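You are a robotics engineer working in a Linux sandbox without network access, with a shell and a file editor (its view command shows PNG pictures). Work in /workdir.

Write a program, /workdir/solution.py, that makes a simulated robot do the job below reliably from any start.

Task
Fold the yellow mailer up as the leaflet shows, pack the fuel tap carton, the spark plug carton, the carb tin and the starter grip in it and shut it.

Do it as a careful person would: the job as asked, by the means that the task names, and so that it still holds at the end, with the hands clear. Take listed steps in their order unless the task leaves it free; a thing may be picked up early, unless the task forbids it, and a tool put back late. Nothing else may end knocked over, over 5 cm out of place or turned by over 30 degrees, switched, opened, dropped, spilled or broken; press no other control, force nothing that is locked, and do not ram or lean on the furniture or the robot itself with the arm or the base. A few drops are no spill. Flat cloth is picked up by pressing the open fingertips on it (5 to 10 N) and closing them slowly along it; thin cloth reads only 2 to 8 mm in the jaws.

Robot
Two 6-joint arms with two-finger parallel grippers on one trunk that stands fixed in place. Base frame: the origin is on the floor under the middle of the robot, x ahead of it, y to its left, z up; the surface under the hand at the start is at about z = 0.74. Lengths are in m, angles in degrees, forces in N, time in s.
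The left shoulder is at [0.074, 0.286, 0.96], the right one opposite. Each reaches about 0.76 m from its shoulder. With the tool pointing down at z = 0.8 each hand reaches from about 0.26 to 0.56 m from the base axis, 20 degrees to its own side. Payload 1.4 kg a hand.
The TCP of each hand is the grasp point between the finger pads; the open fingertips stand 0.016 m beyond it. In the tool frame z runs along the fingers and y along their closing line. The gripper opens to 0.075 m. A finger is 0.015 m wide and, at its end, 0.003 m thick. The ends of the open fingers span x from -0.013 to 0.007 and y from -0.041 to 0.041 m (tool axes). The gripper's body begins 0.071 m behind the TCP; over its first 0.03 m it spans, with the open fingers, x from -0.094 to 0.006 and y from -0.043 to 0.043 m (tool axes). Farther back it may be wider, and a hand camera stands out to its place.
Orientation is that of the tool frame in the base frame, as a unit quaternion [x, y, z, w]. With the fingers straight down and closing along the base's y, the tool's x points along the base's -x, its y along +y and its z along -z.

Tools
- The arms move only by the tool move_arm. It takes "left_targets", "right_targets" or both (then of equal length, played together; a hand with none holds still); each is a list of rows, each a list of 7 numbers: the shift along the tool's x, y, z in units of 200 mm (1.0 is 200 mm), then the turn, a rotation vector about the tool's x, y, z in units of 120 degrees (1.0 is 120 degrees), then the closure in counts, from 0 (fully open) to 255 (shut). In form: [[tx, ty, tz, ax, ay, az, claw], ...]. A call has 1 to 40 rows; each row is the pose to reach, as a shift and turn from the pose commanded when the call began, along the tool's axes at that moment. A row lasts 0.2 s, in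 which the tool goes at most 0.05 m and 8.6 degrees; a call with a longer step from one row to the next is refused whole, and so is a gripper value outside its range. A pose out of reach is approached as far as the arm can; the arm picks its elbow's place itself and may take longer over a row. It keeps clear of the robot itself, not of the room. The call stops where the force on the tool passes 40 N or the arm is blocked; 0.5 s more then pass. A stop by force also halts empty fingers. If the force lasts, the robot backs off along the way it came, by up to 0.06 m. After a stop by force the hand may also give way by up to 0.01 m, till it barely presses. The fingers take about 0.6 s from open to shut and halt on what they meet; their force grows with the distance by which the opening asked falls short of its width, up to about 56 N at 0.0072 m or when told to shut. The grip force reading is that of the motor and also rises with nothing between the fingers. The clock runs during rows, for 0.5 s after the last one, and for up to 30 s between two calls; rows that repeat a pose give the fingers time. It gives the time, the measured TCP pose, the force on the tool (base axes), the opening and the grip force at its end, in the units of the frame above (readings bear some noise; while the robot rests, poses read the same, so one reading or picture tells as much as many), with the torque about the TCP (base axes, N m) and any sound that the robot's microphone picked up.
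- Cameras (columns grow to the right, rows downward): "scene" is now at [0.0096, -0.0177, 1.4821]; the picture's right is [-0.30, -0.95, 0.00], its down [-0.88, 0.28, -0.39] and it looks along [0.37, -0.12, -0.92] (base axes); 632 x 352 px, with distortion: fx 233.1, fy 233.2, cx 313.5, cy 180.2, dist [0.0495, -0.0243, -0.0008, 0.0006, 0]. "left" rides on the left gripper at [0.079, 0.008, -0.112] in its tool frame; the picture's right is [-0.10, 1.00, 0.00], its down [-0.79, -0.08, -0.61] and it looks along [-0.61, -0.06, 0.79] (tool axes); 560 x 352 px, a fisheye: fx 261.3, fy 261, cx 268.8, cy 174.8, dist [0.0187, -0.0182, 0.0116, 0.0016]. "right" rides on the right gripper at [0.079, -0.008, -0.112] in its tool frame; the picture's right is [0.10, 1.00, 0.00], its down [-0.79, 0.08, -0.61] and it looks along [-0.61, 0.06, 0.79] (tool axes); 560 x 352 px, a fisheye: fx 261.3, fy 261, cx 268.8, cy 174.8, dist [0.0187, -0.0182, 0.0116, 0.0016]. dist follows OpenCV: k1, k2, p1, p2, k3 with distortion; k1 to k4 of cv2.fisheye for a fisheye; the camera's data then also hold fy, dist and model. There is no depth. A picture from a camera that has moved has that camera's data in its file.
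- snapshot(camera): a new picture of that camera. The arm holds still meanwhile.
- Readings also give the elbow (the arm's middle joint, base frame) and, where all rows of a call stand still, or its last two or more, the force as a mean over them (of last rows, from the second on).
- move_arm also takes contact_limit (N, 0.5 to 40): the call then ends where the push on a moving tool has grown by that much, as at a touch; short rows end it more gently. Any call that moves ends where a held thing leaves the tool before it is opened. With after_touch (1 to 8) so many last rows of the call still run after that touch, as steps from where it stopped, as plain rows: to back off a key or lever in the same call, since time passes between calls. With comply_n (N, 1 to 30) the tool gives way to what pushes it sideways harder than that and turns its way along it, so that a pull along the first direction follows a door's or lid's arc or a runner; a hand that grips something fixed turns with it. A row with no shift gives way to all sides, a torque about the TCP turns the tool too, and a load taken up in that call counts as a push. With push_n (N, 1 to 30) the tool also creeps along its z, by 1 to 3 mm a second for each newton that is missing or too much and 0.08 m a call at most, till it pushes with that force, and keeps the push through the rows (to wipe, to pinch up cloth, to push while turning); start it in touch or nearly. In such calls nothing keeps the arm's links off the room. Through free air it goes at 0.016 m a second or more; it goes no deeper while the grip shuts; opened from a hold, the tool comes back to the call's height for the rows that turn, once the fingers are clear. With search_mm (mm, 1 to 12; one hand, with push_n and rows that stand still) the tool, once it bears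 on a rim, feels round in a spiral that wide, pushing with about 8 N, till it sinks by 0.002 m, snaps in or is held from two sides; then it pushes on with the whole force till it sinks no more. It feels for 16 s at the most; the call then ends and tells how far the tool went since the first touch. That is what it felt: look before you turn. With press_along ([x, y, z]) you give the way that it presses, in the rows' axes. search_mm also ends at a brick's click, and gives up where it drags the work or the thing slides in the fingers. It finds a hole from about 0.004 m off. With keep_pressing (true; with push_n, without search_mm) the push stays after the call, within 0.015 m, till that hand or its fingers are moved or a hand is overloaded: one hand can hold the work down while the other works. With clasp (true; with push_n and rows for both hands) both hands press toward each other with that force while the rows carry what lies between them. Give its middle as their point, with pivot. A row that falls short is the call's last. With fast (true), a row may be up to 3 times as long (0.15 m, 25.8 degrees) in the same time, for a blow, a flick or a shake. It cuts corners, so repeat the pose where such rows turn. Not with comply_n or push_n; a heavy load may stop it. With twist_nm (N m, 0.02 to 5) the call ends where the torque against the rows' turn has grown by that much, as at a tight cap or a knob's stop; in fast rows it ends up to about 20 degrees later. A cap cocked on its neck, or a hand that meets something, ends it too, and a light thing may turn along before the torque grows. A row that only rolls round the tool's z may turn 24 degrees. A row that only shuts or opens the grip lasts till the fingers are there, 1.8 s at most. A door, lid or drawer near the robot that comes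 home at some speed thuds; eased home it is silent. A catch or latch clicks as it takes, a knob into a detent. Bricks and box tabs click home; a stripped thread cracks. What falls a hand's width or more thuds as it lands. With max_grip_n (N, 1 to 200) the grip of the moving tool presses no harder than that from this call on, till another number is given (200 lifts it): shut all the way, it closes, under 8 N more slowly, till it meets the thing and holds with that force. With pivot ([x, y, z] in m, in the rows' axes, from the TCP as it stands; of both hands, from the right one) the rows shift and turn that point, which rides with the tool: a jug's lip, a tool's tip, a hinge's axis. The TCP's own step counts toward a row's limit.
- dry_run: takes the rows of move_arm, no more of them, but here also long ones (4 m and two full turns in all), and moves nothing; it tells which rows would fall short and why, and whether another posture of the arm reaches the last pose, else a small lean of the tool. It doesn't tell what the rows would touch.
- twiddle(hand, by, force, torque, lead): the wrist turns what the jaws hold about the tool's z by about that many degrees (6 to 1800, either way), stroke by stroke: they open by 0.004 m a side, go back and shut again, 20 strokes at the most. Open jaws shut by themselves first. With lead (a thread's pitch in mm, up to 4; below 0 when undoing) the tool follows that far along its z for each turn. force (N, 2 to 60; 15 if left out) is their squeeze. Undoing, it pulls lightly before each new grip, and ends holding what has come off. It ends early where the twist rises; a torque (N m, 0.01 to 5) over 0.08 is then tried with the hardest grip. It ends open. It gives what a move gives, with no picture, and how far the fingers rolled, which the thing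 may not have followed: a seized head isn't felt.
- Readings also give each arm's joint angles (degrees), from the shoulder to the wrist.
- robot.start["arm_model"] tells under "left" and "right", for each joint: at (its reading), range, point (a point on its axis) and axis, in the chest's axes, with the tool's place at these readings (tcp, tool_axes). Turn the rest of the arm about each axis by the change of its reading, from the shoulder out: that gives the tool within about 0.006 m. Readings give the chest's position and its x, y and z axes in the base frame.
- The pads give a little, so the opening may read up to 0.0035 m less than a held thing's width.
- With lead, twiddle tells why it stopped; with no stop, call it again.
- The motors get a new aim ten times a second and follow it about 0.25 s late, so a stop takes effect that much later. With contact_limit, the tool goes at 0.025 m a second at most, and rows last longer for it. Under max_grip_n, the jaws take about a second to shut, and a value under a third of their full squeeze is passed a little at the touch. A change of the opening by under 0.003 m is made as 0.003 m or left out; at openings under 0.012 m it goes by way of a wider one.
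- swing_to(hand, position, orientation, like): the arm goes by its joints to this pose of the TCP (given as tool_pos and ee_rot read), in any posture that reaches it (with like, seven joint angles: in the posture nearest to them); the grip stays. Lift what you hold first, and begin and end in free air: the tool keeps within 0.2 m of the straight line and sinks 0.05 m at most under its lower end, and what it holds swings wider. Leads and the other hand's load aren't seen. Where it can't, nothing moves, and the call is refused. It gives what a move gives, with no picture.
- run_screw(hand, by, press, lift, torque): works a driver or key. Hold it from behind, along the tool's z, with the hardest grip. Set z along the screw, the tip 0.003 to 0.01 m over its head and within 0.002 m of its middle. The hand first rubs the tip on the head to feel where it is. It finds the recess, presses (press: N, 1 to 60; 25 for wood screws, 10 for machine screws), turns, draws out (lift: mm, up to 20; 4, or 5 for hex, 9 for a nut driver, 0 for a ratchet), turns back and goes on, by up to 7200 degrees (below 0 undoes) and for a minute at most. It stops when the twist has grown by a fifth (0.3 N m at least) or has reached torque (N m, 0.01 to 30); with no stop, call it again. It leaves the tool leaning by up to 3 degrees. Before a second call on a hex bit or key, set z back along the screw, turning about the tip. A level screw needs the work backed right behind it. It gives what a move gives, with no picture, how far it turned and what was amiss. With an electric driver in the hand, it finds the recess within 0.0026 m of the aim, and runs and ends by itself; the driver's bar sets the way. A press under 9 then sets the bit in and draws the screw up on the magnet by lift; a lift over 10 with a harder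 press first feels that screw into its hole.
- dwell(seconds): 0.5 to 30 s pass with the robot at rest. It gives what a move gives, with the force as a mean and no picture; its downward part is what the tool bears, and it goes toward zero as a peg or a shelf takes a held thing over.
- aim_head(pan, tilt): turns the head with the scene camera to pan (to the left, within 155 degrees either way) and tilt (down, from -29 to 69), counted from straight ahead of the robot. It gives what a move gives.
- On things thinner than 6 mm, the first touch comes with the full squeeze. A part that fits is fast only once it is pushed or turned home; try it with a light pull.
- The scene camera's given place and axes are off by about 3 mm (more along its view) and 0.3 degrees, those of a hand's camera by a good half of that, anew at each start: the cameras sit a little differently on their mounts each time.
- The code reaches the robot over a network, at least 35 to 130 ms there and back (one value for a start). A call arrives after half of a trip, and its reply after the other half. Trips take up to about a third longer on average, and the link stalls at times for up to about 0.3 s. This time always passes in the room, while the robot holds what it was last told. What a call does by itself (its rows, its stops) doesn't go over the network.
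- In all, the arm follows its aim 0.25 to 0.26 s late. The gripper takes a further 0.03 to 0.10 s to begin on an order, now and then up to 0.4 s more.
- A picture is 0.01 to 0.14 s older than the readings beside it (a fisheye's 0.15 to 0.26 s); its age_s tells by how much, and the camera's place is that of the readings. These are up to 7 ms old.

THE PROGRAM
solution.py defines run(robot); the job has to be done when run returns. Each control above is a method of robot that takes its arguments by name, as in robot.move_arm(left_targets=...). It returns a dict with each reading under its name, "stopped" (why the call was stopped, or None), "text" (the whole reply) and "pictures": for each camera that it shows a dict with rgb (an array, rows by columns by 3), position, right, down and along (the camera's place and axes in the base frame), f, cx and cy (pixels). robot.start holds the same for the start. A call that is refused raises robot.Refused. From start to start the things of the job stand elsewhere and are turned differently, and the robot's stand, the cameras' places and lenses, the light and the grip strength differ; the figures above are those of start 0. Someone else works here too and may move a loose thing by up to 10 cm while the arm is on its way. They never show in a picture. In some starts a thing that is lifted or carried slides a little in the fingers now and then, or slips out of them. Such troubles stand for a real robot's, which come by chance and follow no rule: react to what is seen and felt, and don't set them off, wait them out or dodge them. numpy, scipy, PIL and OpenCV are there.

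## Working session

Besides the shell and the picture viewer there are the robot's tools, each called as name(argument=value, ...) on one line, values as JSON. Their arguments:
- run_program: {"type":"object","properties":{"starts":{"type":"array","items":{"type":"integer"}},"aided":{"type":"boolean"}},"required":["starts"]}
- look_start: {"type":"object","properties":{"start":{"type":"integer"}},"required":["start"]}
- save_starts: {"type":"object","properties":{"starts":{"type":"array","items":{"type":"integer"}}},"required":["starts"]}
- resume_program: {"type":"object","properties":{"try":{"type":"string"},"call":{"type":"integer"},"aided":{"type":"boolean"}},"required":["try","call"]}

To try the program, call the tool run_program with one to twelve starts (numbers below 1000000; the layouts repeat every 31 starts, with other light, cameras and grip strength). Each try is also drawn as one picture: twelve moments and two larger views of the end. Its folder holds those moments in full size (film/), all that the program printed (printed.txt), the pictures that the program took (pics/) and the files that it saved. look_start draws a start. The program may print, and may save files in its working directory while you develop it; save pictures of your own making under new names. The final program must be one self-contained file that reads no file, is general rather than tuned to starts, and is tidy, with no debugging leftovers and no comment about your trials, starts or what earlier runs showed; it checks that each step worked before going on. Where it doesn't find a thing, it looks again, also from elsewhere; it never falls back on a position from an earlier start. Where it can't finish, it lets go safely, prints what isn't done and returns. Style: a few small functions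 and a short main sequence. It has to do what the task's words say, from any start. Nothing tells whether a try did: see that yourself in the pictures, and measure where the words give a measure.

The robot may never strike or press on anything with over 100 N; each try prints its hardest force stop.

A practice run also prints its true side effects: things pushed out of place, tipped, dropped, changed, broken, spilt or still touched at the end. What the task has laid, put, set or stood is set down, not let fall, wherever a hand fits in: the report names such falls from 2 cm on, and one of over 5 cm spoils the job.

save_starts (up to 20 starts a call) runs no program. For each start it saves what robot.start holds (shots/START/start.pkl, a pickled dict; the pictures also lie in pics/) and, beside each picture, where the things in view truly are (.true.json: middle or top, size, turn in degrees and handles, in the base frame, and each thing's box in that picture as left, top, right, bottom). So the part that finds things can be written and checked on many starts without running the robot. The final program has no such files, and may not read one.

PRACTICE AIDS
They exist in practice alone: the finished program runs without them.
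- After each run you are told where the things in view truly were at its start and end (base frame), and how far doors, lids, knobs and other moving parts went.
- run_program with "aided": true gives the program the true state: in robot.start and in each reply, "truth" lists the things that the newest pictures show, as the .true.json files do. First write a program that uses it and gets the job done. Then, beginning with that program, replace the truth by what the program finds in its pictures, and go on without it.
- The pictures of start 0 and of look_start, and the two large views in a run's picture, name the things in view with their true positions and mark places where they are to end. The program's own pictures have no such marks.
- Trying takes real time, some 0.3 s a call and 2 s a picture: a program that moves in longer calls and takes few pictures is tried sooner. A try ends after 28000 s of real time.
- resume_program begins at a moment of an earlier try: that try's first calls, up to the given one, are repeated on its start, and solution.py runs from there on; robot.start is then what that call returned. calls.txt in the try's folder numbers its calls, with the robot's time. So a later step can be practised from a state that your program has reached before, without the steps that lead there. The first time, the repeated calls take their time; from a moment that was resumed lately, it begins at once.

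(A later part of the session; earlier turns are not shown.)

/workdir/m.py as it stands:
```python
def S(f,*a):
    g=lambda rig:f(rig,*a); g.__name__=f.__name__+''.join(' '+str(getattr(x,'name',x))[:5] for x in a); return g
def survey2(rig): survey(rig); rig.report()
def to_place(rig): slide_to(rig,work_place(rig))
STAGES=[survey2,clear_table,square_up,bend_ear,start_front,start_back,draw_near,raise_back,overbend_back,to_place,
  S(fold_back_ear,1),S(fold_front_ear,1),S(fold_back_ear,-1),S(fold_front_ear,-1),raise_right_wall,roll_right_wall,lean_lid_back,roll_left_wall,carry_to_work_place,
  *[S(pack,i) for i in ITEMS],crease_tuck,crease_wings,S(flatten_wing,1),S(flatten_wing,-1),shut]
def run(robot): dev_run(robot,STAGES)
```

```bash
cd /workdir && f=$(grep -l "stage 4 s_push" runs/0*/log.txt | tail -1); echo $f; grep -B20 "stage 4 s_push" $f | tr -s ' ' | sed 's/\. / /g; s/ w 0.0//' | tr '\n' '|'; echo; grep -B24 "stage 5 s_over" $f | tr -s ' ' | sed 's/\. / /g; s/ w 0.0//'| tr '\n' '|'; echo; awk '/== 6 /{p=1} /== 8 /{p=0} p' runs/062_start14/log.txt | sed 's/ w 0//' | tr -s ' ' | tr '\n' '|';  awk '/== 11 /{p=1} /== 12 /{p=0} p' runs/062_start14/log.txt | sed 's/ w 0//' | tr -s ' ' | tr '\n' '|'
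```

```text
runs/042_start20/log.txt
43 R [-18 25 2.] e [-3.9 -1.2 -0.4] F [-1 -0.4 18.2]|45 L [ 170 -115 38.] e [ 0 -7.4 -7.3] F [ 2.9 -2.3 -1.3]|46 L [ 156 -104 66.] e [-4.5 -9.9 -4.4] F [-3.1 -3 -2.3]| pic0 box[ 1 -3 0 -2 0.] Lw=12 back=40 lid=1|48 L [133 -95 87.] e [-5.7 -5.3 -4.3] F [ 4.8 -2.4 -3 ]| pic1 box[ 1 -3 0 -2 0.] Lw=17 back=56 lid=4|50 L [107 -85 93.] e [-8.8 -3.2 -7.1] F [ 5.8 -2.6 -1.3]| pic2 box[ 1 -3 0 -2 0.] Lw=8 back=75|52 L [ 83 -75 96.] e [-11.4 -1.7 -13.6] F [ 2.9 -0 -1.1]| pic3 box[ 1 -3 0 -2 0.] back=94|54 L [ 60 -70 92.] e [ 9.2 -4.8 -9.9] F [ 8.1 -0.2 0.5]| pic4 box[ 1 -3 0 -2 0.] lid=6|56 L [ 41 -70 86.] e [20.3 -4 -3.7] F [ 8 -1.6 5.2]| pic5 box[ 1 -3 2 -2 1.] back=100 lid=8 Lo=-3 Lt=2| pic6 box[ 1 -3 2 -2 1.] LBe=22 back=101|60 L [136 -95 87.] e [-0.8 1.2 0.9] F [-4.1 0.9 0 ]| pic7 box[ 1 -3 0 -2 0.] lid=2 back=61 Lt=1 Lo=0|== stage 4 s_push done at call 63|
 pic5 box[ 1 -3 2 -2 1.] back=100 lid=8 Lo=-3 Lt=2| pic6 box[ 1 -3 2 -2 1.] LBe=22 back=101|60 L [136 -95 87.] e [-0.8 1.2 0.9] F [-4.1 0.9 0 ]| pic7 box[ 1 -3 0 -2 0.] lid=2 back=61 Lt=1 Lo=0|== stage 4 s_push done at call 63|66 R [ 20 -183 2.] e [ 0.4 -1.7 -1.7] F [-0.1 0.4 18.8]|67 L [137 -65 117.] e [ 0.5 -1.6 -4.3] F [ 2.1 -0 -1.2]|68 L [ 86 -60 135.] e [-2.2 -0.5 -4.8] F [ 2.1 -1 -0.8]| pic8 box[-2 -2 1 0 0.] back=84|70 L [ 55 -50 126.] e [-5.3 -0.9 -7.6] F [-0.6 0.4 0.2]| pic9 box[-2 -2 1 0 0.] lid=4 back=99|72 L [ 33 -40 109.] e [ -5.6 -2.9 -10.1] F [ 2.4 -0.5 2 ]| pic10 box[-2 -2 5 0 2.] Ro=1 lid=5 back=114|74 L [ 21 -30 91.] e [ -9.4 -7.3 -17.3] F [ 0.3 -1.4 0.7]| pic11 box[-2 -2 2 0 1.] RBe=-1 back=130 LBe=5 Lo=-3|76 L [ 12 -15 73.] e [ -2.4 -9.4 -15.2] F [ 1.2 -1 2 ]| pic12 box[-2 -2 1 0 0.] RBe=-2 back=136 LBe=-2 Lo=0|78 L [ 7 -5 59.] e [ 4 -9.2 -6.9] F [ 1.9 -1.7 4.2]| pic13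 box[-2 -2 0 0 0.] RBe=-5 back=139 LBe=-5|80 L [ 4 0 49.] e [ 4.1 -13.1 -0.5] F [ 2 -5.9 7.8]| pic14 box[-2 -2 0 0 0.] back=142 RBe=-11 lid=7 LBe=-11| pic15 box[-3 -2 0 1 0.] back=146 RBe=-22 LBe=-24|84 L [ 116 -190 122.] e [-0.3 1.2 1 ] F [-1.5 0.3 0.5]| pic16 box[-4 -2 0 1 0.] Rt=-1 RBe=-10 LBe=-3 Li=1 back=86 lid=2|== stage 5 s_over done at call 87|
== 6 draw_near done c179 t314| . 181 R [-18 25 2] e [-2 -1 1]| . 183 L [169 -115 41] e [-1 -7 -8]| . 184 L [156 -104 65] e [-3 -7 -5]| . 185 L [133 -95 87] e [-6 -6 -6]| . 186 L [107 -85 93] e [-9 -4 -7]| . 187 L [83 -75 96] e [-12 -4 -13]| . 188 L [60 -70 92] e [6 -6 -10]| . 189 L [41 -70 86] e [12 -5 -5]| . 191 L [141 -190 82] e [1 1 1]| . 192 R [-18 25 72] e [5 5 8]| look8 c197 [323 -15 3] err[1 1 0] mis0.04 back=56/56 lid=0/1 LBe=16/16 Lw=7/8|== 7 raise_back done c198 t362| . 201 R [20 -183 2] e [6 4 -1]| . 203 L [146 -65 111] e [1 -2 -3]| . 204 L [83 -60 136] e [-5 0 -2]| . 205 L [52 -50 125] e [-8 -2 -7]| . 206 L [33 -40 109] e [-8 -4 -11]| . 207 L [21 -30 91] e [-8 -7 -15]| . 208 L [12 -15 73] e [0 -9 -14]| . 209 L [7 -5 59] e [9 -6 -8]| . 210 L [4 0 49] e [10 -10 -1]| . 212 L [116 -190 122] e [0 1 2]| . 213 R [20 -183 62] e [4 7 4]| look9 c218 [319 -15 4] err[0 1 0] mis0.01 back=85/86 lid=2/1 LBe=2/-3 RBe=-9/-10|== 11 fold_front_ear 1 done c281 t584| . 283 L [-68 -70 35] e [0 0 3] w 2| . 284 L [-63 -70 35] e [-4 -1 1] w 2| . 284 R [-79 -75 35] e [3 6 6] w 36| . 285 R [-79 -75 35] e [3 6 6] w 36| . 286 R [-79 -85 90] e [2 4 5] w 36| look16 c290 [398 4 -10] err[2 1 -1] mis0.03 front=98/92 LFe=91/100 LBe=99/93| . 293 R [57 -65 44] e [8 15 19]| . 295 R [46 -135 48] e [3 10 12]| . 296 R [6 -185 108] e [1 7 5]| look17 c300 [398 4 -10] err[2 2 -1] mis0.04 front=99/92 back=76/72 LFe=92/100 RBe=45|
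```

```bash
cd /workdir; ls; wc -l s/*.py m.py; cat mk.sh
```

```text
__pycache__
cal.pkl
cal1.py
cal2.py
cal3.py
cal4.py
cam.py
chk.py
crop.py
dry.py
fitarm.py
guard.py
guard2.py
guardD.pkl
kin.py
lg.sh
lib0.py
lk.py
log.txt
m.py
m_059.py
m_fold.py
m_old_shut.py
m_walls.py
mk.sh
mont.py
opt.py
pics
runs
s
shots
solution.py
src
start0
t.py
t0.py
t1.py
t2.py
top.py
top2.py
up.py
v
vis.py
   76 s/a_geom.py
  137 s/b_arm.py
   42 s/c_box.py
  231 s/d_eye.py
  138 s/e_rig.py
  169 s/f_items.py
  237 s/g_flat.py
  204 s/h_walls.py
  111 s/i_shut.py
  105 s/z_dev.py
    8 m.py
 1458 total
cat s/[a-y]_*.py s/z_dev.py m.py > solution.py; python3 -m py_compile solution.py
```

```bash
cd /workdir; cat s/a_geom.py s/b_arm.py s/c_box.py
```

```text
import itertools
import re
from collections import namedtuple

import cv2
import numpy as np
from scipy import ndimage
from scipy.linalg import block_diag
from scipy.spatial.transform import Rotation

# Lengths are in mm and angles in degrees; a pose is a 4x4 matrix.
EX, EY, EZ = np.eye(3)
SIDE = {'left': 1, 'right': -1}
BOTH = LEFT, RIGHT = 1, -1


class Trouble(Exception):
    """A step did not work."""


def unit(v):
    v = np.asarray(v, float)
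    return v / (np.linalg.norm(v, axis=-1, keepdims=True) + 1e-12)


def frame(rot=np.eye(3), at=(0, 0, 0)):
    pose = np.eye(4)
    pose[:3, :3], pose[:3, 3] = rot, at
    return pose


def shift(x=0, y=0, z=0):
    return frame(at=(x, y, z))


def turn(axis, angle, about=(0, 0, 0)):
    rot = cv2.Rodrigues(np.asarray(axis, float) * np.radians(angle))[0]
    return frame(rot, about - rot @ np.asarray(about, float))


def inv(pose):
    return frame(pose[:3, :3].T, -pose[:3, :3].T @ pose[:3, 3])


def apply(pose, points):
    return np.asarray(points, float) @ pose[:3, :3].T + pose[:3, 3]


def rotvec(rot):
    return Rotation.from_matrix(rot).as_rotvec(degrees=True)


def gap(a, b):
    """Shift and turn (a rotation vector) that take pose a to pose b."""
    return np.r_[b[:3, 3] - a[:3, 3], rotvec(b[:3, :3] @ a[:3, :3].T)]


def nudge(pose, step):
    return frame(turn(step[3:], 1)[:3, :3] @ pose[:3, :3], pose[:3, 3] + step[:3])


def twist(axis, about, at):
    """What one degree about an axis does to a pose at a point."""
    return np.r_[np.radians(np.cross(axis, at - about)), axis]


def on_table(x, y, yaw=0):
    return shift(x, y, 740) @ turn(EZ, yaw)


def place_of(pose):
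    """The x, y and yaw of something that lies on the table."""
    return np.r_[pose[:2, 3], np.degrees(np.arctan2(pose[1, 0], pose[0, 0]))]


TABLE = on_table(0, 0)


class Arm:
    """One arm's kinematics, and a model of how its true pose differs from its readings."""
    JOINTS = [0, 1, 3, 4, 5, 6]
    STIFFNESS = np.array([80, 80, 80, 10, 10, 10])
    MIDDLE = np.array([30, 40, 90, 40, 90, 0])
    # Expected size of: joint offsets, joint gains, sag per N m, base tilt, base shift, camera shift, camera turn.
    SPREAD = np.r_[0.7, 1.5, 1.5, 4, 1.5, 1.5, [0.5] * 6, 0.1, 0.15, 0.6, 0.6, 0.5, 1, 12, 4, 4, [1.5] * 3, [0.25] * 3]

    def __init__(self, start, name):
        model, chest = start['arm_model'][name], np.array(start['chest position'])
        self.name, self.side = name, SIDE[name]
        self.at, self.range, self.axes = (np.array(model[k])[self.JOINTS] for k in ('at', 'range', 'axis'))
        self.axes = unit(self.axes)
        self.points = 1000 * (np.array(model['point'])[self.JOINTS] + chest)
        self.home = frame(Rotation.from_matrix(np.transpose(model['tool_axes'])).as_matrix(), 1000 * (model['tcp'] + chest))
        self.error = np.zeros(len(self.SPREAD))
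        self.read(start)
        self.set_aim((self.q, np.zeros(3), self.width))
        self.mount = inv(self.reading) @ camera_pose(start['pictures'][name])

    def read(self, reply):
        name = self.name
        self.reading = frame(Rotation.from_quat(reply[name + '_ee_rot']).as_matrix(), 1000 * np.array(reply[name + '_tool_pos']))
        self.q = self.solve(self.reading, np.array(reply[name + '_joint angles'])[self.JOINTS], self.nominal)[0]
        self.width, self.force = 1000 * reply[name + '_grip_width'], np.array(reply[name + '_force'])

    def nominal(self, q):
        """The tool's pose at these joint angles, with each joint's place and axis."""
        pose, points, axes = np.eye(4), [], []
        for point, axis, angle in zip(self.points, self.axes, q - self.at):
            points.append(apply(pose, point))
            axes.append(pose[:3, :3] @ axis)
            pose = pose @ turn(axis, angle, point)
        return pose @ self.home, np.array(points), np.array(axes)

    def joint_terms(self, q):
        """How each offset, gain and sag coefficient enters the joint angles."""
        tool, points, axes = self.nominal(q)
        masses = np.array([1.4, 1.0, 0.8, 0.7])
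        centres = np.array([points[1:3].mean(0), points[2:4].mean(0), points[3::2].mean(0), apply(tool, [0, 0, -110])])
        torque = [np.cross(masses[i:] @ (centres[i:] - points[i + 1]), -0.0098 * EZ) @ axes[i + 1] for i in range(4)]
        return np.c_[np.eye(6), np.diag((q - self.MIDDLE) / 57), np.eye(6)[:, 1:5] * torque]

    def actual(self, q):
        """Like nominal, for where the arm truly is at these readings."""
        error = self.error
        tool, points, axes = self.nominal(q + self.joint_terms(q) @ error[:16])
        base = shift(*error[18:21]) @ turn([*error[16:18], 0], 1, self.points[0])
        return base @ tool, apply(base, points), axes @ base[:3, :3].T

    def camera(self, q):
        """The hand camera's true pose, and its change with each term of the error."""
        tool, points, axes = self.actual(q)
        pose = tool @ self.mount @ nudge(np.eye(4), self.error[21:])
        at, rot = pose[:3, 3], pose[:3, :3]
        joints = np.array([twist(a, p, at) for a, p in zip(axes, points)]).T
        return pose, np.c_[joints @ self.joint_terms(q), twist(EX, points[0], at), twist(EY, points[0], at),
                           np.eye(6)[:, :3], np.kron(np.eye(2), rot)]

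    def solve(self, pose, q, forward):
        """Joint angles near q that give this pose, and by how much they miss it."""
        weight = np.array([1, 1, 1, 3, 3, 3])
        for _ in range(40):
            tool, points, axes = forward(q)
            miss = gap(tool, pose) * weight
            if np.linalg.norm(miss) < 0.03:
                break
            jac = np.c_[np.radians(np.cross(axes, tool[:3, 3] - points)), axes].T * weight[:, None]
            step = jac.T @ np.linalg.solve(jac @ jac.T + 0.01 * np.eye(6), miss)
            q = np.clip(q + step * min(1, 25 / np.abs(step).max()), *self.range.T)
        return q, np.linalg.norm(miss)

    def tips(self, q):
        return self.actual(q)[0] @ shift(z=16)

    def reach(self, tips, q):
        """Joint angles near q that truly bring the fingertips to this pose."""
        q, miss = self.solve(tips @ shift(z=-16), q, self.actual)
        if miss > 1:
            raise Trouble(f'the {self.name} hand cannot reach {tips[:3, 3].round()}')
        return q

    def pressing(self, q, force):
        """The pose to command so that the soft joints push with this force at q."""
        tool, points, axes = self.actual(q)
        torque = np.cross(axes, apply(tool, [0, 0, 16]) - points) @ force / 1000
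        return self.nominal(q + np.degrees(torque / self.STIFFNESS))[0]

    def load(self):
        """The force with which the fingertips push now, from how far the soft joints trail their command."""
        tool, points, axes = self.actual(self.q)
        lever = np.cross(axes, apply(tool, [0, 0, 16]) - points) / 1000
        return self.aim[1] + np.linalg.solve(lever.T / self.STIFFNESS @ lever, self.tips(self.aim[0])[:3, 3] - self.tips(self.q)[:3, 3]) / 1000

    def set_aim(self, aim):
        self.aim, self.command = aim, self.pressing(*aim[:2])

    def targets(self, aims):
        """The rows of move_arm for these aims."""
        steps = [(inv(self.command) @ self.pressing(q, force), opening) for q, force, opening in aims]
        return [np.r_[step[:3, 3] / 200, rotvec(step[:3, :3]) / 120, np.clip(255 - 3.4 * opening, 0, 255)].tolist()
                for step, opening in steps]

    # Balls (x, y, z, radius) that outline a finger, half of the hand, the wrist and the forearm.
    BALLS = [np.array(b, float) for b in (
        [(8, 5, 14, 4), (4, 14, -5, 5), (8, 17, -36, 9), (-27, 13, -23, 6), (-62, 26, -53, 8), (4, 22, -64, 11), (-93, 19, -72, 9)],
        [(-88, 29, -97, 9), (-6, 44, -91, 8), (-50, 36, -110, 12), (-43, 0, -140, 28), (-44, 0, -175, 33),
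         (104, 6, -120, 9), (90, 6, -136, 11), (80, 8, -112, 10), (48, 0, -108, 11)],
        [(73, -12, -3, 24), (68, -12, 32, 23), (2, 16, 56, 34), (9, -17, 54, 36), (-64, 6, -5, 26)],
        [(-20, 0, 13, 44), (18, 0, 50, 35), (12, 0, 100, 37), (20, 0, 150, 35), (20, 0, 200, 35)])]

    def outline(self, joints, opening):
        """Balls that outline the hand, wrist and forearm, from the result of nominal or actual."""
        tool, points, axes = joints
        wrist, mirror = apply(tool, [-44, 0, -166]), np.diag([1, -1, 1, 1])
        back, fore = unit(points[3] - wrist), unit(points[2] - points[3])
        finger = shift(0, opening / 2)
        frames = [(tool @ finger, 0), (tool @ mirror @ finger, 0), (tool, 1), (tool @ mirror, 1),
                  (frame(np.c_[axes[4], axes[3], back], wrist), 2), (frame(np.c_[np.cross(axes[3], fore), axes[3], fore], points[3]), 3)]
        return np.vstack([np.c_[apply(f, self.BALLS[i][:, :3]), self.BALLS[i][:, 3]] for f, i in frames])


def apart(a, b):
    """The clearance between two sets of balls."""
    return (np.linalg.norm(a[:, None, :3] - b[:, :3], axis=2) - a[:, 3:] - b[:, 3]).min()


def off_stand(balls):
    """The clearance between balls and the beam that the arms stand on."""
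    return (np.hypot(np.maximum(balls[:, 0] - 152, 0), balls[:, 2] - np.clip(balls[:, 2], 797, 863)) - balls[:, 3]).min()


def camera_pose(picture):
    axes = np.transpose([picture[k] for k in ('right', 'down', 'along')])
    return frame(Rotation.from_matrix(axes).as_matrix(), 1000 * np.asarray(picture['position']))


def mirrored(points):
    return [(x, -y) for x, y in points[::-1]]


def blank_panels():
    """Each panel's parent, a point on its crease, the way it extends from there, and its outline, in the flat blank.

    The blank's x runs from the front wall to the lid and its y to the left; side is 1 (left) or -1 (right).
    """
    def whole(half):
        return half + mirrored(half)

    panels = {'base': (None, None, None, whole([(66.5, 108.2), (-66.5, 108.2)])),
              'front': ('base', (-66.5, 0), -EX, whole([(-66.5, 104.9), (-129.5, 104.9), (-129.5, 12), (-121, 8.5), (-117.5, 0.1)])),
              'back': ('base', (66.5, 0), EX, whole([(129.5, 104.9), (66.5, 104.9)])),
              'lid': ('back', (129.5, 0), EX, whole([(259.5, 97.4), (129.5, 97.4)])),
              'tuck': ('lid', (259.5, 0), EX, whole([(316.5, 74.5), (311.2, 87.2), (298.5, 92.5), (259.5, 92.5)]))}
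    ear = [(126, 104.9), (126, 143), (110, 167.2), (74, 167.2), (70, 163), (70, 104.9)]
    inner = [(63.5, 178.1), (60.5, 238.3), (47, 238.3), (46, 241), (24.5, 241), (23.5, 238.3)]
    inner += [(-x, y) for x, y in inner[::-1]]
    wing = [(255, 97.4), (235, 151.5), (183, 151.5), (150, 128), (135, 110), (131, 97.4)]
    for side in (1, -1):
        for name, parent, crease, outline in (
                ('front ear', 'front', 104.9, [(-x, y) for x, y in ear[::-1]]), ('back ear', 'back', 104.9, ear),
                ('outer', 'base', 108.2, [(67, 108.2), (67, 171.2), (-67, 171.2), (-67, 108.2)]),
                ('top', ('outer', side), 171.2, [(65, 171.2), (65, 178.1), (-65, 178.1), (-65, 171.2)]),
                ('inner', ('top', side), 178.1, inner), ('wing', 'lid', 97.4, wing)):
            panels[name, side] = (parent, (0, side * crease), side * EY, outline if side > 0 else mirrored(outline))
    return panels


PANELS = blank_panels()


def panel_poses(angles):
    """Where each panel of the flat blank goes when the creases stand at these angles."""
    poses = {'base': np.eye(4)}
    for name, (parent, crease, way, _) in list(PANELS.items())[1:]:
        poses[name] = poses[parent] @ turn(np.cross(way, EZ), angles.get(name, 0), (*crease, 1.5))
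    return poses
```

```bash
cd /workdir; cat s/d_eye.py s/e_rig.py
```

```text
class View:
    """A picture, sorted into yellow card, wood and the rest."""

    def __init__(self, picture):
        self.picture, self.pose = picture, camera_pose(picture)
        self.red, self.green, self.blue = np.log(cv2.GaussianBlur(picture['rgb'].astype(np.float32), (0, 0), 0.7) + 4).transpose(2, 0, 1)
        self.warm = (self.red - self.blue > 0.45) & (self.red - self.green > -0.1) & (self.red > 3.1)
        self.yellow = 2.3 * self.green - 1.3 * self.red - self.blue - 0.44
        self.vote = (np.clip(5 * self.yellow, -1, 1) * self.warm)[::2, ::2]
        self.hidden = np.zeros_like(self.warm)

    def hide(self, balls):
        """Marks the part of the picture that these balls span."""
        ends = balls[:, None, :3] + 1.5 * balls[:, None, 3:] * np.r_[np.eye(3), -np.eye(3)]
        hull = cv2.convexHull(self.project(ends.reshape(-1, 3)).astype(np.int32))
        self.hidden = cv2.fillConvexPoly(np.uint8(self.hidden), hull, 1) > 0

    def project(self, points):
        x, y, z = np.moveaxis(apply(inv(self.pose), points), -1, 0)
        lens = self.picture
        if lens['model'] == 'fisheye':
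            radius = np.hypot(x, y) + 1e-9
            angle = np.arctan2(radius, z)
            scale = angle * np.polyval([*lens['dist'][::-1], 1], np.minimum(angle, 1.3) ** 2) / radius
            u, v = x * scale, y * scale
        else:
            k1, k2, p1, p2, k3 = lens['dist']
            x, y = x / np.maximum(z, 1), y / np.maximum(z, 1)
            square = np.minimum(x * x + y * y, 3)
            scale = np.polyval([k3, k2, k1, 1], square)
            u, v = x * scale + 2 * p1 * x * y + p2 * (square + 2 * x * x), y * scale + p1 * (square + 2 * y * y) + 2 * p2 * x * y
        return np.stack([lens['f'] * u + lens['cx'], lens['fy'] * v + lens['cy']], -1)

    def silhouette(self, rims):
        """The mailer's panels drawn at half the picture's size."""
        mask = np.zeros(self.vote.shape, np.uint8)
        for pixels in np.split(self.project(rims), RIM_ENDS):
            cv2.fillPoly(mask, [np.round(8 * pixels).astype(np.int32)], 1, shift=4)
        return mask

    def edges(self, rims, axes, reach):
        """Where the mailer's outline meets the wood: which rim points, their miss in pixels, and its change with their place."""
        middle = (rims + rims[RIM_NEXT]) / 2
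        along = unit(rims[RIM_NEXT] - rims)
        pixels = self.project(middle)
        slopes = self.project(middle[:, None] + np.eye(3)) - pixels[:, None]
        normal = unit(np.einsum('ni,nij->nj', along, slopes)) @ [[0, 1], [-1, 0]]
        slope = np.einsum('nij,nj->ni', slopes, normal)
        outward = np.sign((np.cross(along, axes) * slope).sum(1))[:, None]
        normal, slope = normal * outward, slope * outward
        pixels = pixels + normal * 1.5 * np.abs((axes * slope).sum(1))[:, None]
        free = np.flatnonzero(sample(self.silhouette(rims), (pixels + 4 * normal) / 2, 0, 1) == 0)
        steps = np.arange(-reach - 3, reach + 4)
        line = pixels[free, None] + steps[:, None] * normal[free, None]
        yellow, warm = sample(self.yellow, line), sample(self.warm, line, 0)
        inside, before, after, outside = yellow[:, 1:-6], yellow[:, 3:-4], yellow[:, 4:-3], yellow[:, 6:-1]
        found = (before > 0) & (after <= 0) & (inside > 0.05) & (outside < -0.05) & (inside - outside > 0.3)
        found &= warm[:, :-7] & warm[:, 4:-3] & warm[:, 7:]
        miss = np.where(found, steps[3:-4] + before / np.maximum(before - after, 1e-6), np.inf)
        miss = np.take_along_axis(miss, np.abs(miss).argmin(1)[:, None], 1)[:, 0]
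        seen = np.isfinite(miss)
        return free[seen], miss[seen], slope[free[seen]]


def sample(image, pixels, order=1, beyond=0):
    return ndimage.map_coordinates(image, [pixels[..., 1], pixels[..., 0]], order=order, cval=beyond)


def rim(outline):
    corners = np.array(outline, float)
    return np.vstack([np.linspace(a, b, int(np.linalg.norm(b - a) / 7) + 1, endpoint=False)
                      for a, b in zip(corners, np.roll(corners, -1, 0))])


def lineage(name):
    return [] if name == 'base' else [name] + lineage(PANELS[name][0])


CREASES = list(PANELS)[1:]
RIMS = [np.pad(rim(panel[3]), ((0, 0), (0, 1)), constant_values=1.5) for panel in PANELS.values()]
RIM_PANEL = np.repeat(np.arange(len(RIMS)), [len(points) for points in RIMS])
RIM_ENDS = np.flatnonzero(np.diff(RIM_PANEL)) + 1
RIM_NEXT = np.concatenate([np.roll(part, -1) for part in np.split(np.arange(len(RIM_PANEL)), RIM_ENDS)])
MOVED_BY = np.array([[crease in lineage(name) for crease in CREASES] for name in PANELS])[RIM_PANEL]


class Tracker:
    """A Kalman filter for the errors of both arms and of the scene camera, the mailer's place and its creases' angles.

    It fits the outline of the mailer's panels to that of the yellow card in the pictures.
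    """
    ERRORS = {'left': slice(0, 27), 'right': slice(27, 54), 'scene': slice(54, 60)}
    PLACE, ANGLES = slice(60, 63), slice(63, 79)

    def __init__(self, arms):
        self.arms = {arm.name: arm for arm in arms}
        self.state = np.zeros(79)
        self.cov = np.diag(np.r_[Arm.SPREAD, Arm.SPREAD, 3, 3, 4, [0.3] * 3, np.zeros(19)] ** 2)
        for arm in arms:
            arm.error = self.state[self.ERRORS[arm.name]]

    @property
    def box(self):
        return on_table(*self.state[self.PLACE])

    @property
    def angles(self):
        return dict(zip(CREASES, self.state[self.ANGLES]))

    def expect(self, index, value, spread):
        """Forgets what was known of a part of the state."""
        self.state[index] = value
        self.cov[index], self.cov[:, index] = 0, 0
        self.cov[index, index] = np.diag(np.square(spread))

    def mailer(self):
        """The panels' rim points with their normals, and a point on each crease with its axis."""
        poses = [self.box @ pose for pose in panel_poses(self.angles).values()]
        creases = [(apply(pose, (*at, 1.5)), pose[:3, :3] @ np.cross(way, EZ))
                   for pose, (_, at, way, _) in zip(poses[1:], list(PANELS.values())[1:])]
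        return np.vstack(list(map(apply, poses, RIMS))), np.array(poses)[RIM_PANEL, :3, 2], np.array(creases)

    def camera(self, name, view):
        """The camera's true pose, and its change with each term of its error."""
        if name in self.arms:
            return self.arms[name].camera(self.arms[name].q)
        given = camera_pose(view.picture)
        return given @ nudge(np.eye(4), self.state[self.ERRORS[name]]), np.kron(np.eye(2), given[:3, :3])

    def score(self, views):
        rims = self.mailer()[0]
        return sum((view.silhouette(rims) * view.vote).sum() for view in views.values())

    def fit(self, views, reaches=(30, 24, 18, 12, 8, 6, 4, 3, 3)):
        """Brings the state into line with the pictures; gives its new covariance and the number of edge points that fit."""
        prior = np.r_[self.state, np.zeros(6 * len(views))]
        state, wobble = prior.copy(), np.tile([0.8] * 3 + [0.2] * 3, len(views))
        certainty = np.linalg.inv(block_diag(self.cov + 1e-6 * np.eye(79), np.diag(wobble ** 2)))
        for reach in reaches:
            rims, normals, creases = self.mailer()
            matrix, vector, count = certainty.copy(), certainty @ (prior - state), 0
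            for number, (name, view) in enumerate(views.items()):
                own = slice(79 + 6 * number, 85 + 6 * number)
                pose, change = self.camera(name, view)
                view.pose = nudge(pose, state[own])
                which, miss, slope = view.edges(rims, normals, reach if name in self.arms else max(3, reach // 2))
                points = (rims + rims[RIM_NEXT])[which] / 2
                jac = np.zeros((len(which), len(state)))
                jac[:, own] = -np.c_[slope, np.radians(np.cross(points - pose[:3, 3], slope))]
                jac[:, self.ERRORS[name]] = jac[:, own] @ change
                jac[:, self.PLACE] = np.c_[slope[:, :2], np.radians(np.cross(points - self.box[:3, 3], slope)[:, 2])]
                lever = np.cross(creases[:, 1], points[:, None] - creases[:, 0])
                jac[:, self.ANGLES] = np.radians(np.einsum('nci,ni->nc', lever, slope)) * MOVED_BY[which]
                noise = 0.5 + (slope ** 2).sum(1) + (reach / 6) ** 2
                weight = 1 / (noise + miss ** 2)
                matrix += jac.T * weight @ jac
                vector += jac.T @ (weight * miss)
                count += (miss ** 2 < noise).sum()
            state += np.linalg.solve(matrix, vector)
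            self.state[:] = state[:79]
        return np.linalg.inv(matrix)[:79, :79], count

    def scan(self, views, index, values, cost):
        """Sets terms of the state to those of the values that explain the pictures best."""
        scores = []
        for value in values:
            self.state[index] = value
            scores.append(self.score(views))
        self.state[index] = values[np.argmax(scores - cost)]

    def find(self, view):
        """Looks for the mailer all over the table in the scene picture."""
        card = ndimage.binary_opening(top_view(view, [view.yellow * view.warm], GRID)[0] > 0, iterations=2)
        blobs, count = ndimage.label(card)
        if not count:
            raise Trouble('the mailer is not in sight')
        spot = GRID[blobs == np.bincount(blobs[card]).argmax()].mean(0)[:2]
        self.scan({'scene': view}, self.PLACE, [(*spot - turn(EZ, yaw)[:2, 0] * ahead, yaw)
                                                for yaw in range(-180, 180, 10) for ahead in (0, 30, 60, 90)], np.zeros(1))
        self.expect(self.PLACE, self.state[self.PLACE], (30, 30, 10))

    def misfit(self, views):
        """The share of the mailer's silhouette in which the pictures show bare wood."""
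        rims = self.mailer()[0]
        votes = np.concatenate([view.vote[view.silhouette(rims) > 0] for view in views.values()])
        return (votes < -0.5).sum() / max(1, (votes != 0).sum())

    def calibrate(self, views):
        """Learns the errors of arms and cameras from pictures of the flat blank."""
        self.cov[self.PLACE, self.PLACE] += np.diag([0.01, 0.01, 0.001])
        self.cov, _ = self.fit(views)

    def track(self, views, box, expected):
        """Finds the mailer near this place, with these creases near their expected angles and the others as they were."""
        self.cov = np.zeros_like(self.cov)
        angles = [expected.get(name, angle) for name, angle in self.angles.items()]
        self.expect(self.ANGLES, angles, [20 if name in expected else 2 for name in CREASES])
        self.expect(self.PLACE, place_of(box), (10, 10, 5))
        self.settle(views, expected)
        if self.misfit(views) > 0.08:
            near, score = self.state.copy(), self.score(views)
            self.state[self.ANGLES] = angles
            self.find(views['scene'])
            self.settle(views, expected)
            if self.score(views) < 1.05 * score:
                self.state[:] = near

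    def settle(self, views, expected):
        self.fit(views, (24, 16, 10))
        for index, name in enumerate(CREASES, self.ANGLES.start):
            if name in expected:
                values = np.arange(-10, 150, 5)
                self.scan(views, index, values, np.abs(values - expected[name]) / 2)
        self.fit(views, (12, 8, 6, 4, 3, 3))


def grid(x, y, length, width, step):
    """Points on the table round (x, y)."""
    rows, columns = np.mgrid[-length / 2:length / 2:step, -width / 2:width / 2:step]
    return np.stack([x + rows, y + columns, 0 * rows + TABLE[2, 3]], -1)


def top_view(view, images, points):
    """What these images of a view show at these points."""
    pixels = view.project(points)
    return np.array([sample(np.float32(image), pixels) for image in images])


GRID = grid(460, 0, 620, 1160, 3)


MIRROR = np.diag([1., -1, 1, 1])
Tip = namedtuple('Tip', 'pose opening force')


def tip(x, y, z, yaw=0, pitch=0, lean=0, opening=0, finger=0, force=(0, 0, 0)):
    """A way point of the right hand's fingertips; the left hand takes its mirror image.

    Pitch points the fingers away from the camera's side, lean towards +y. With finger (-1 or 1) the place is that of
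    one open finger. Force (N) is what the tips are to push with.
    """
    pose = shift(x, y, z) @ turn(EZ, yaw) @ turn(EX, lean) @ turn(EY, 180 - pitch) @ shift(0, -finger * opening / 2)
    return Tip(pose, opening, np.array(force, float))


def moved(point, x=0, y=0, z=0, opening=None):
    """A way point shifted, and without its push."""
    return Tip(shift(x, y, z) @ point.pose, point.opening if opening is None else opening, np.zeros(3))


class Rig:
    """Moves the two arms through way points, and keeps what is known of the table."""

    def __init__(self, robot):
        self.robot = robot
        self.arms = {side: Arm(robot.start, name) for name, side in SIDE.items()}
        self.eye = Tracker(self.arms.values())
        self.box, self.angles = TABLE, self.eye.angles
        self.places, self.room, self.nearest = {}, None, None
        self.holder, self.clicks, self.latched = None, 0, set()

    def place(self, side, point, base=None):
        """A way point, given in the mailer's frame or another, in the robot's frame."""
        base = self.box if base is None else base
        if side == LEFT:
            point = Tip(MIRROR @ point.pose @ MIRROR, point.opening, point.force * [1, -1, 1])
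        return Tip(base @ point.pose, point.opening, base[:3, :3] @ point.force)

    def aim(self, side):
        """The way point that this hand was last sent to."""
        arm = self.arms[side]
        q, force, opening = arm.aim
        return self.place(side, Tip(inv(self.box) @ arm.tips(q), opening, force @ self.box[:3, :3]), np.eye(4))

    def where(self, side):
        """The fingertips' place in the mailer's frame, mirrored for the left hand."""
        arm = self.arms[side]
        return (inv(self.box) @ arm.tips(arm.q))[:3, 3] * [1, -side, 1]

    def plan(self, ways, pace, straight):
        """For each row, each arm's joint angles, force and opening."""
        last = {side: self.arms[side].aim for side in ways}
        rows = []
        for points in zip(*ways.values()):
            goals = dict(zip(ways, points))
            ends = {side: self.arms[side].reach(goals[side].pose, last[side][0]) for side in ways}
            starts = {side: self.arms[side].tips(last[side][0]) for side in ways}
            count = 1
            for side, goal in goals.items():
                step = gap(starts[side], goal.pose)
                count = max(count, np.linalg.norm(step[:3]) / pace, np.linalg.norm(step[3:]) / min(6, pace),
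                            np.abs(ends[side] - last[side][0]).max() / 6, np.linalg.norm(goal.force - last[side][1]) * 4 / pace)
            for share in np.linspace(0, 1, int(np.ceil(count)) + 1)[1:]:
                row = {}
                for side, goal in goals.items():
                    q, force, opening = (a + (b - a) * share for a, b in zip(last[side], (ends[side], goal.force, goal.opening)))
                    if straight:
                        q = self.arms[side].reach(nudge(starts[side], gap(starts[side], goal.pose) * share), q)
                    row[side] = q, force, opening
                rows.append(row)
            last = rows[-1]
        return rows

    def play(self, rows, **options):
        """Sends the rows. A stop takes the push off both hands; where only something slid out of the jaws, they go on."""
        while rows:
            part = rows[:40]
            targets = {self.arms[side].name + '_targets': self.arms[side].targets([row[side] for row in part]) for side in part[0]}
            reply = self.robot.move_arm(**targets, **options)
            self.clicks += reply['text'].count('click')
            stop = reply['stopped'] or ''
            at = re.search(r'row (\d+)', stop)
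            done = min(int(at[1]), len(part)) if at else len(part)
            aims = {side: part[done - 1].get(side, arm.aim) for side, arm in self.arms.items()}
            for side, arm in self.arms.items():
                arm.read(reply)
                arm.set_aim((arm.q, np.zeros(3), aims[side][2]) if stop else aims[side])
            if stop and 'left the tool' not in stop:
                raise Trouble(f'the arm stopped: {stop}')
            if stop:
                self.play([{side: [a + (b - a) * share for a, b in zip(arm.aim, aims[side])] for side, arm in self.arms.items()}
                           for share in (0.25, 0.5, 0.75, 1)])
            rows = rows[done:]

    def move(self, ways, pace=8, base=None, straight=True, **options):
        """Takes the hands (a dict by side) through their way points, at pace mm a row."""
        ways = {side: [self.place(side, point, base) for point in way] for side, way in ways.items()}
        self.play(self.plan(ways, pace, straight), **options)

    def go(self, sides, *way, **options):
        """Takes one hand, or both as mirror images, along straight lines."""
        self.move({int(side): way for side in np.ravel(sides)}, **options)

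    def travel(self, sides, *way, **options):
        self.go(sides, *way, pace=30, straight=False, **options)

    def lift(self, side, height=80):
        self.go(side, moved(self.aim(side)), moved(self.aim(side), z=height), pace=15)

    def park(self, sides=BOTH):
        """Takes hands to where their cameras overlook the mailer."""
        self.travel(sides, tip(0, -275, 150, yaw=45, pitch=25, lean=10), base=on_table(350, self.box[1, 3]))

    def wait(self, seconds=0.5):
        reply = self.robot.dwell(seconds=seconds)
        for arm in self.arms.values():
            arm.read(reply)

    def pictures(self, *cameras):
        self.wait()
        views = {name: View(self.robot.snapshot(camera=name)['pictures'][name]) for name in cameras}
        for name, view in views.items():
            view.pose = self.eye.camera(name, view)[0]
            if name in SIDE:
                arm = self.arms[SIDE[name]]
                view.hide(arm.outline(arm.actual(arm.q), arm.aim[2])[:14])
        return views

    def look(self, expected=()):
        """Measures the mailer's place and angles; expected holds those of the creases that have been worked."""
        unloaded = [arm.name for arm in self.arms.values() if np.linalg.norm(arm.aim[1]) < 4]
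        self.eye.track(self.pictures('scene', *unloaded), self.box, dict(expected))
        self.box, self.angles = self.eye.box, self.eye.angles

    def clearance(self, points):
        """How far these points lie from the leaflet and whatever else stands at the back of the table."""
        return ndimage.map_coordinates(self.room, (points[:, :2] - GRID[0, 0, :2]).T / 3, order=1, mode='nearest')
```

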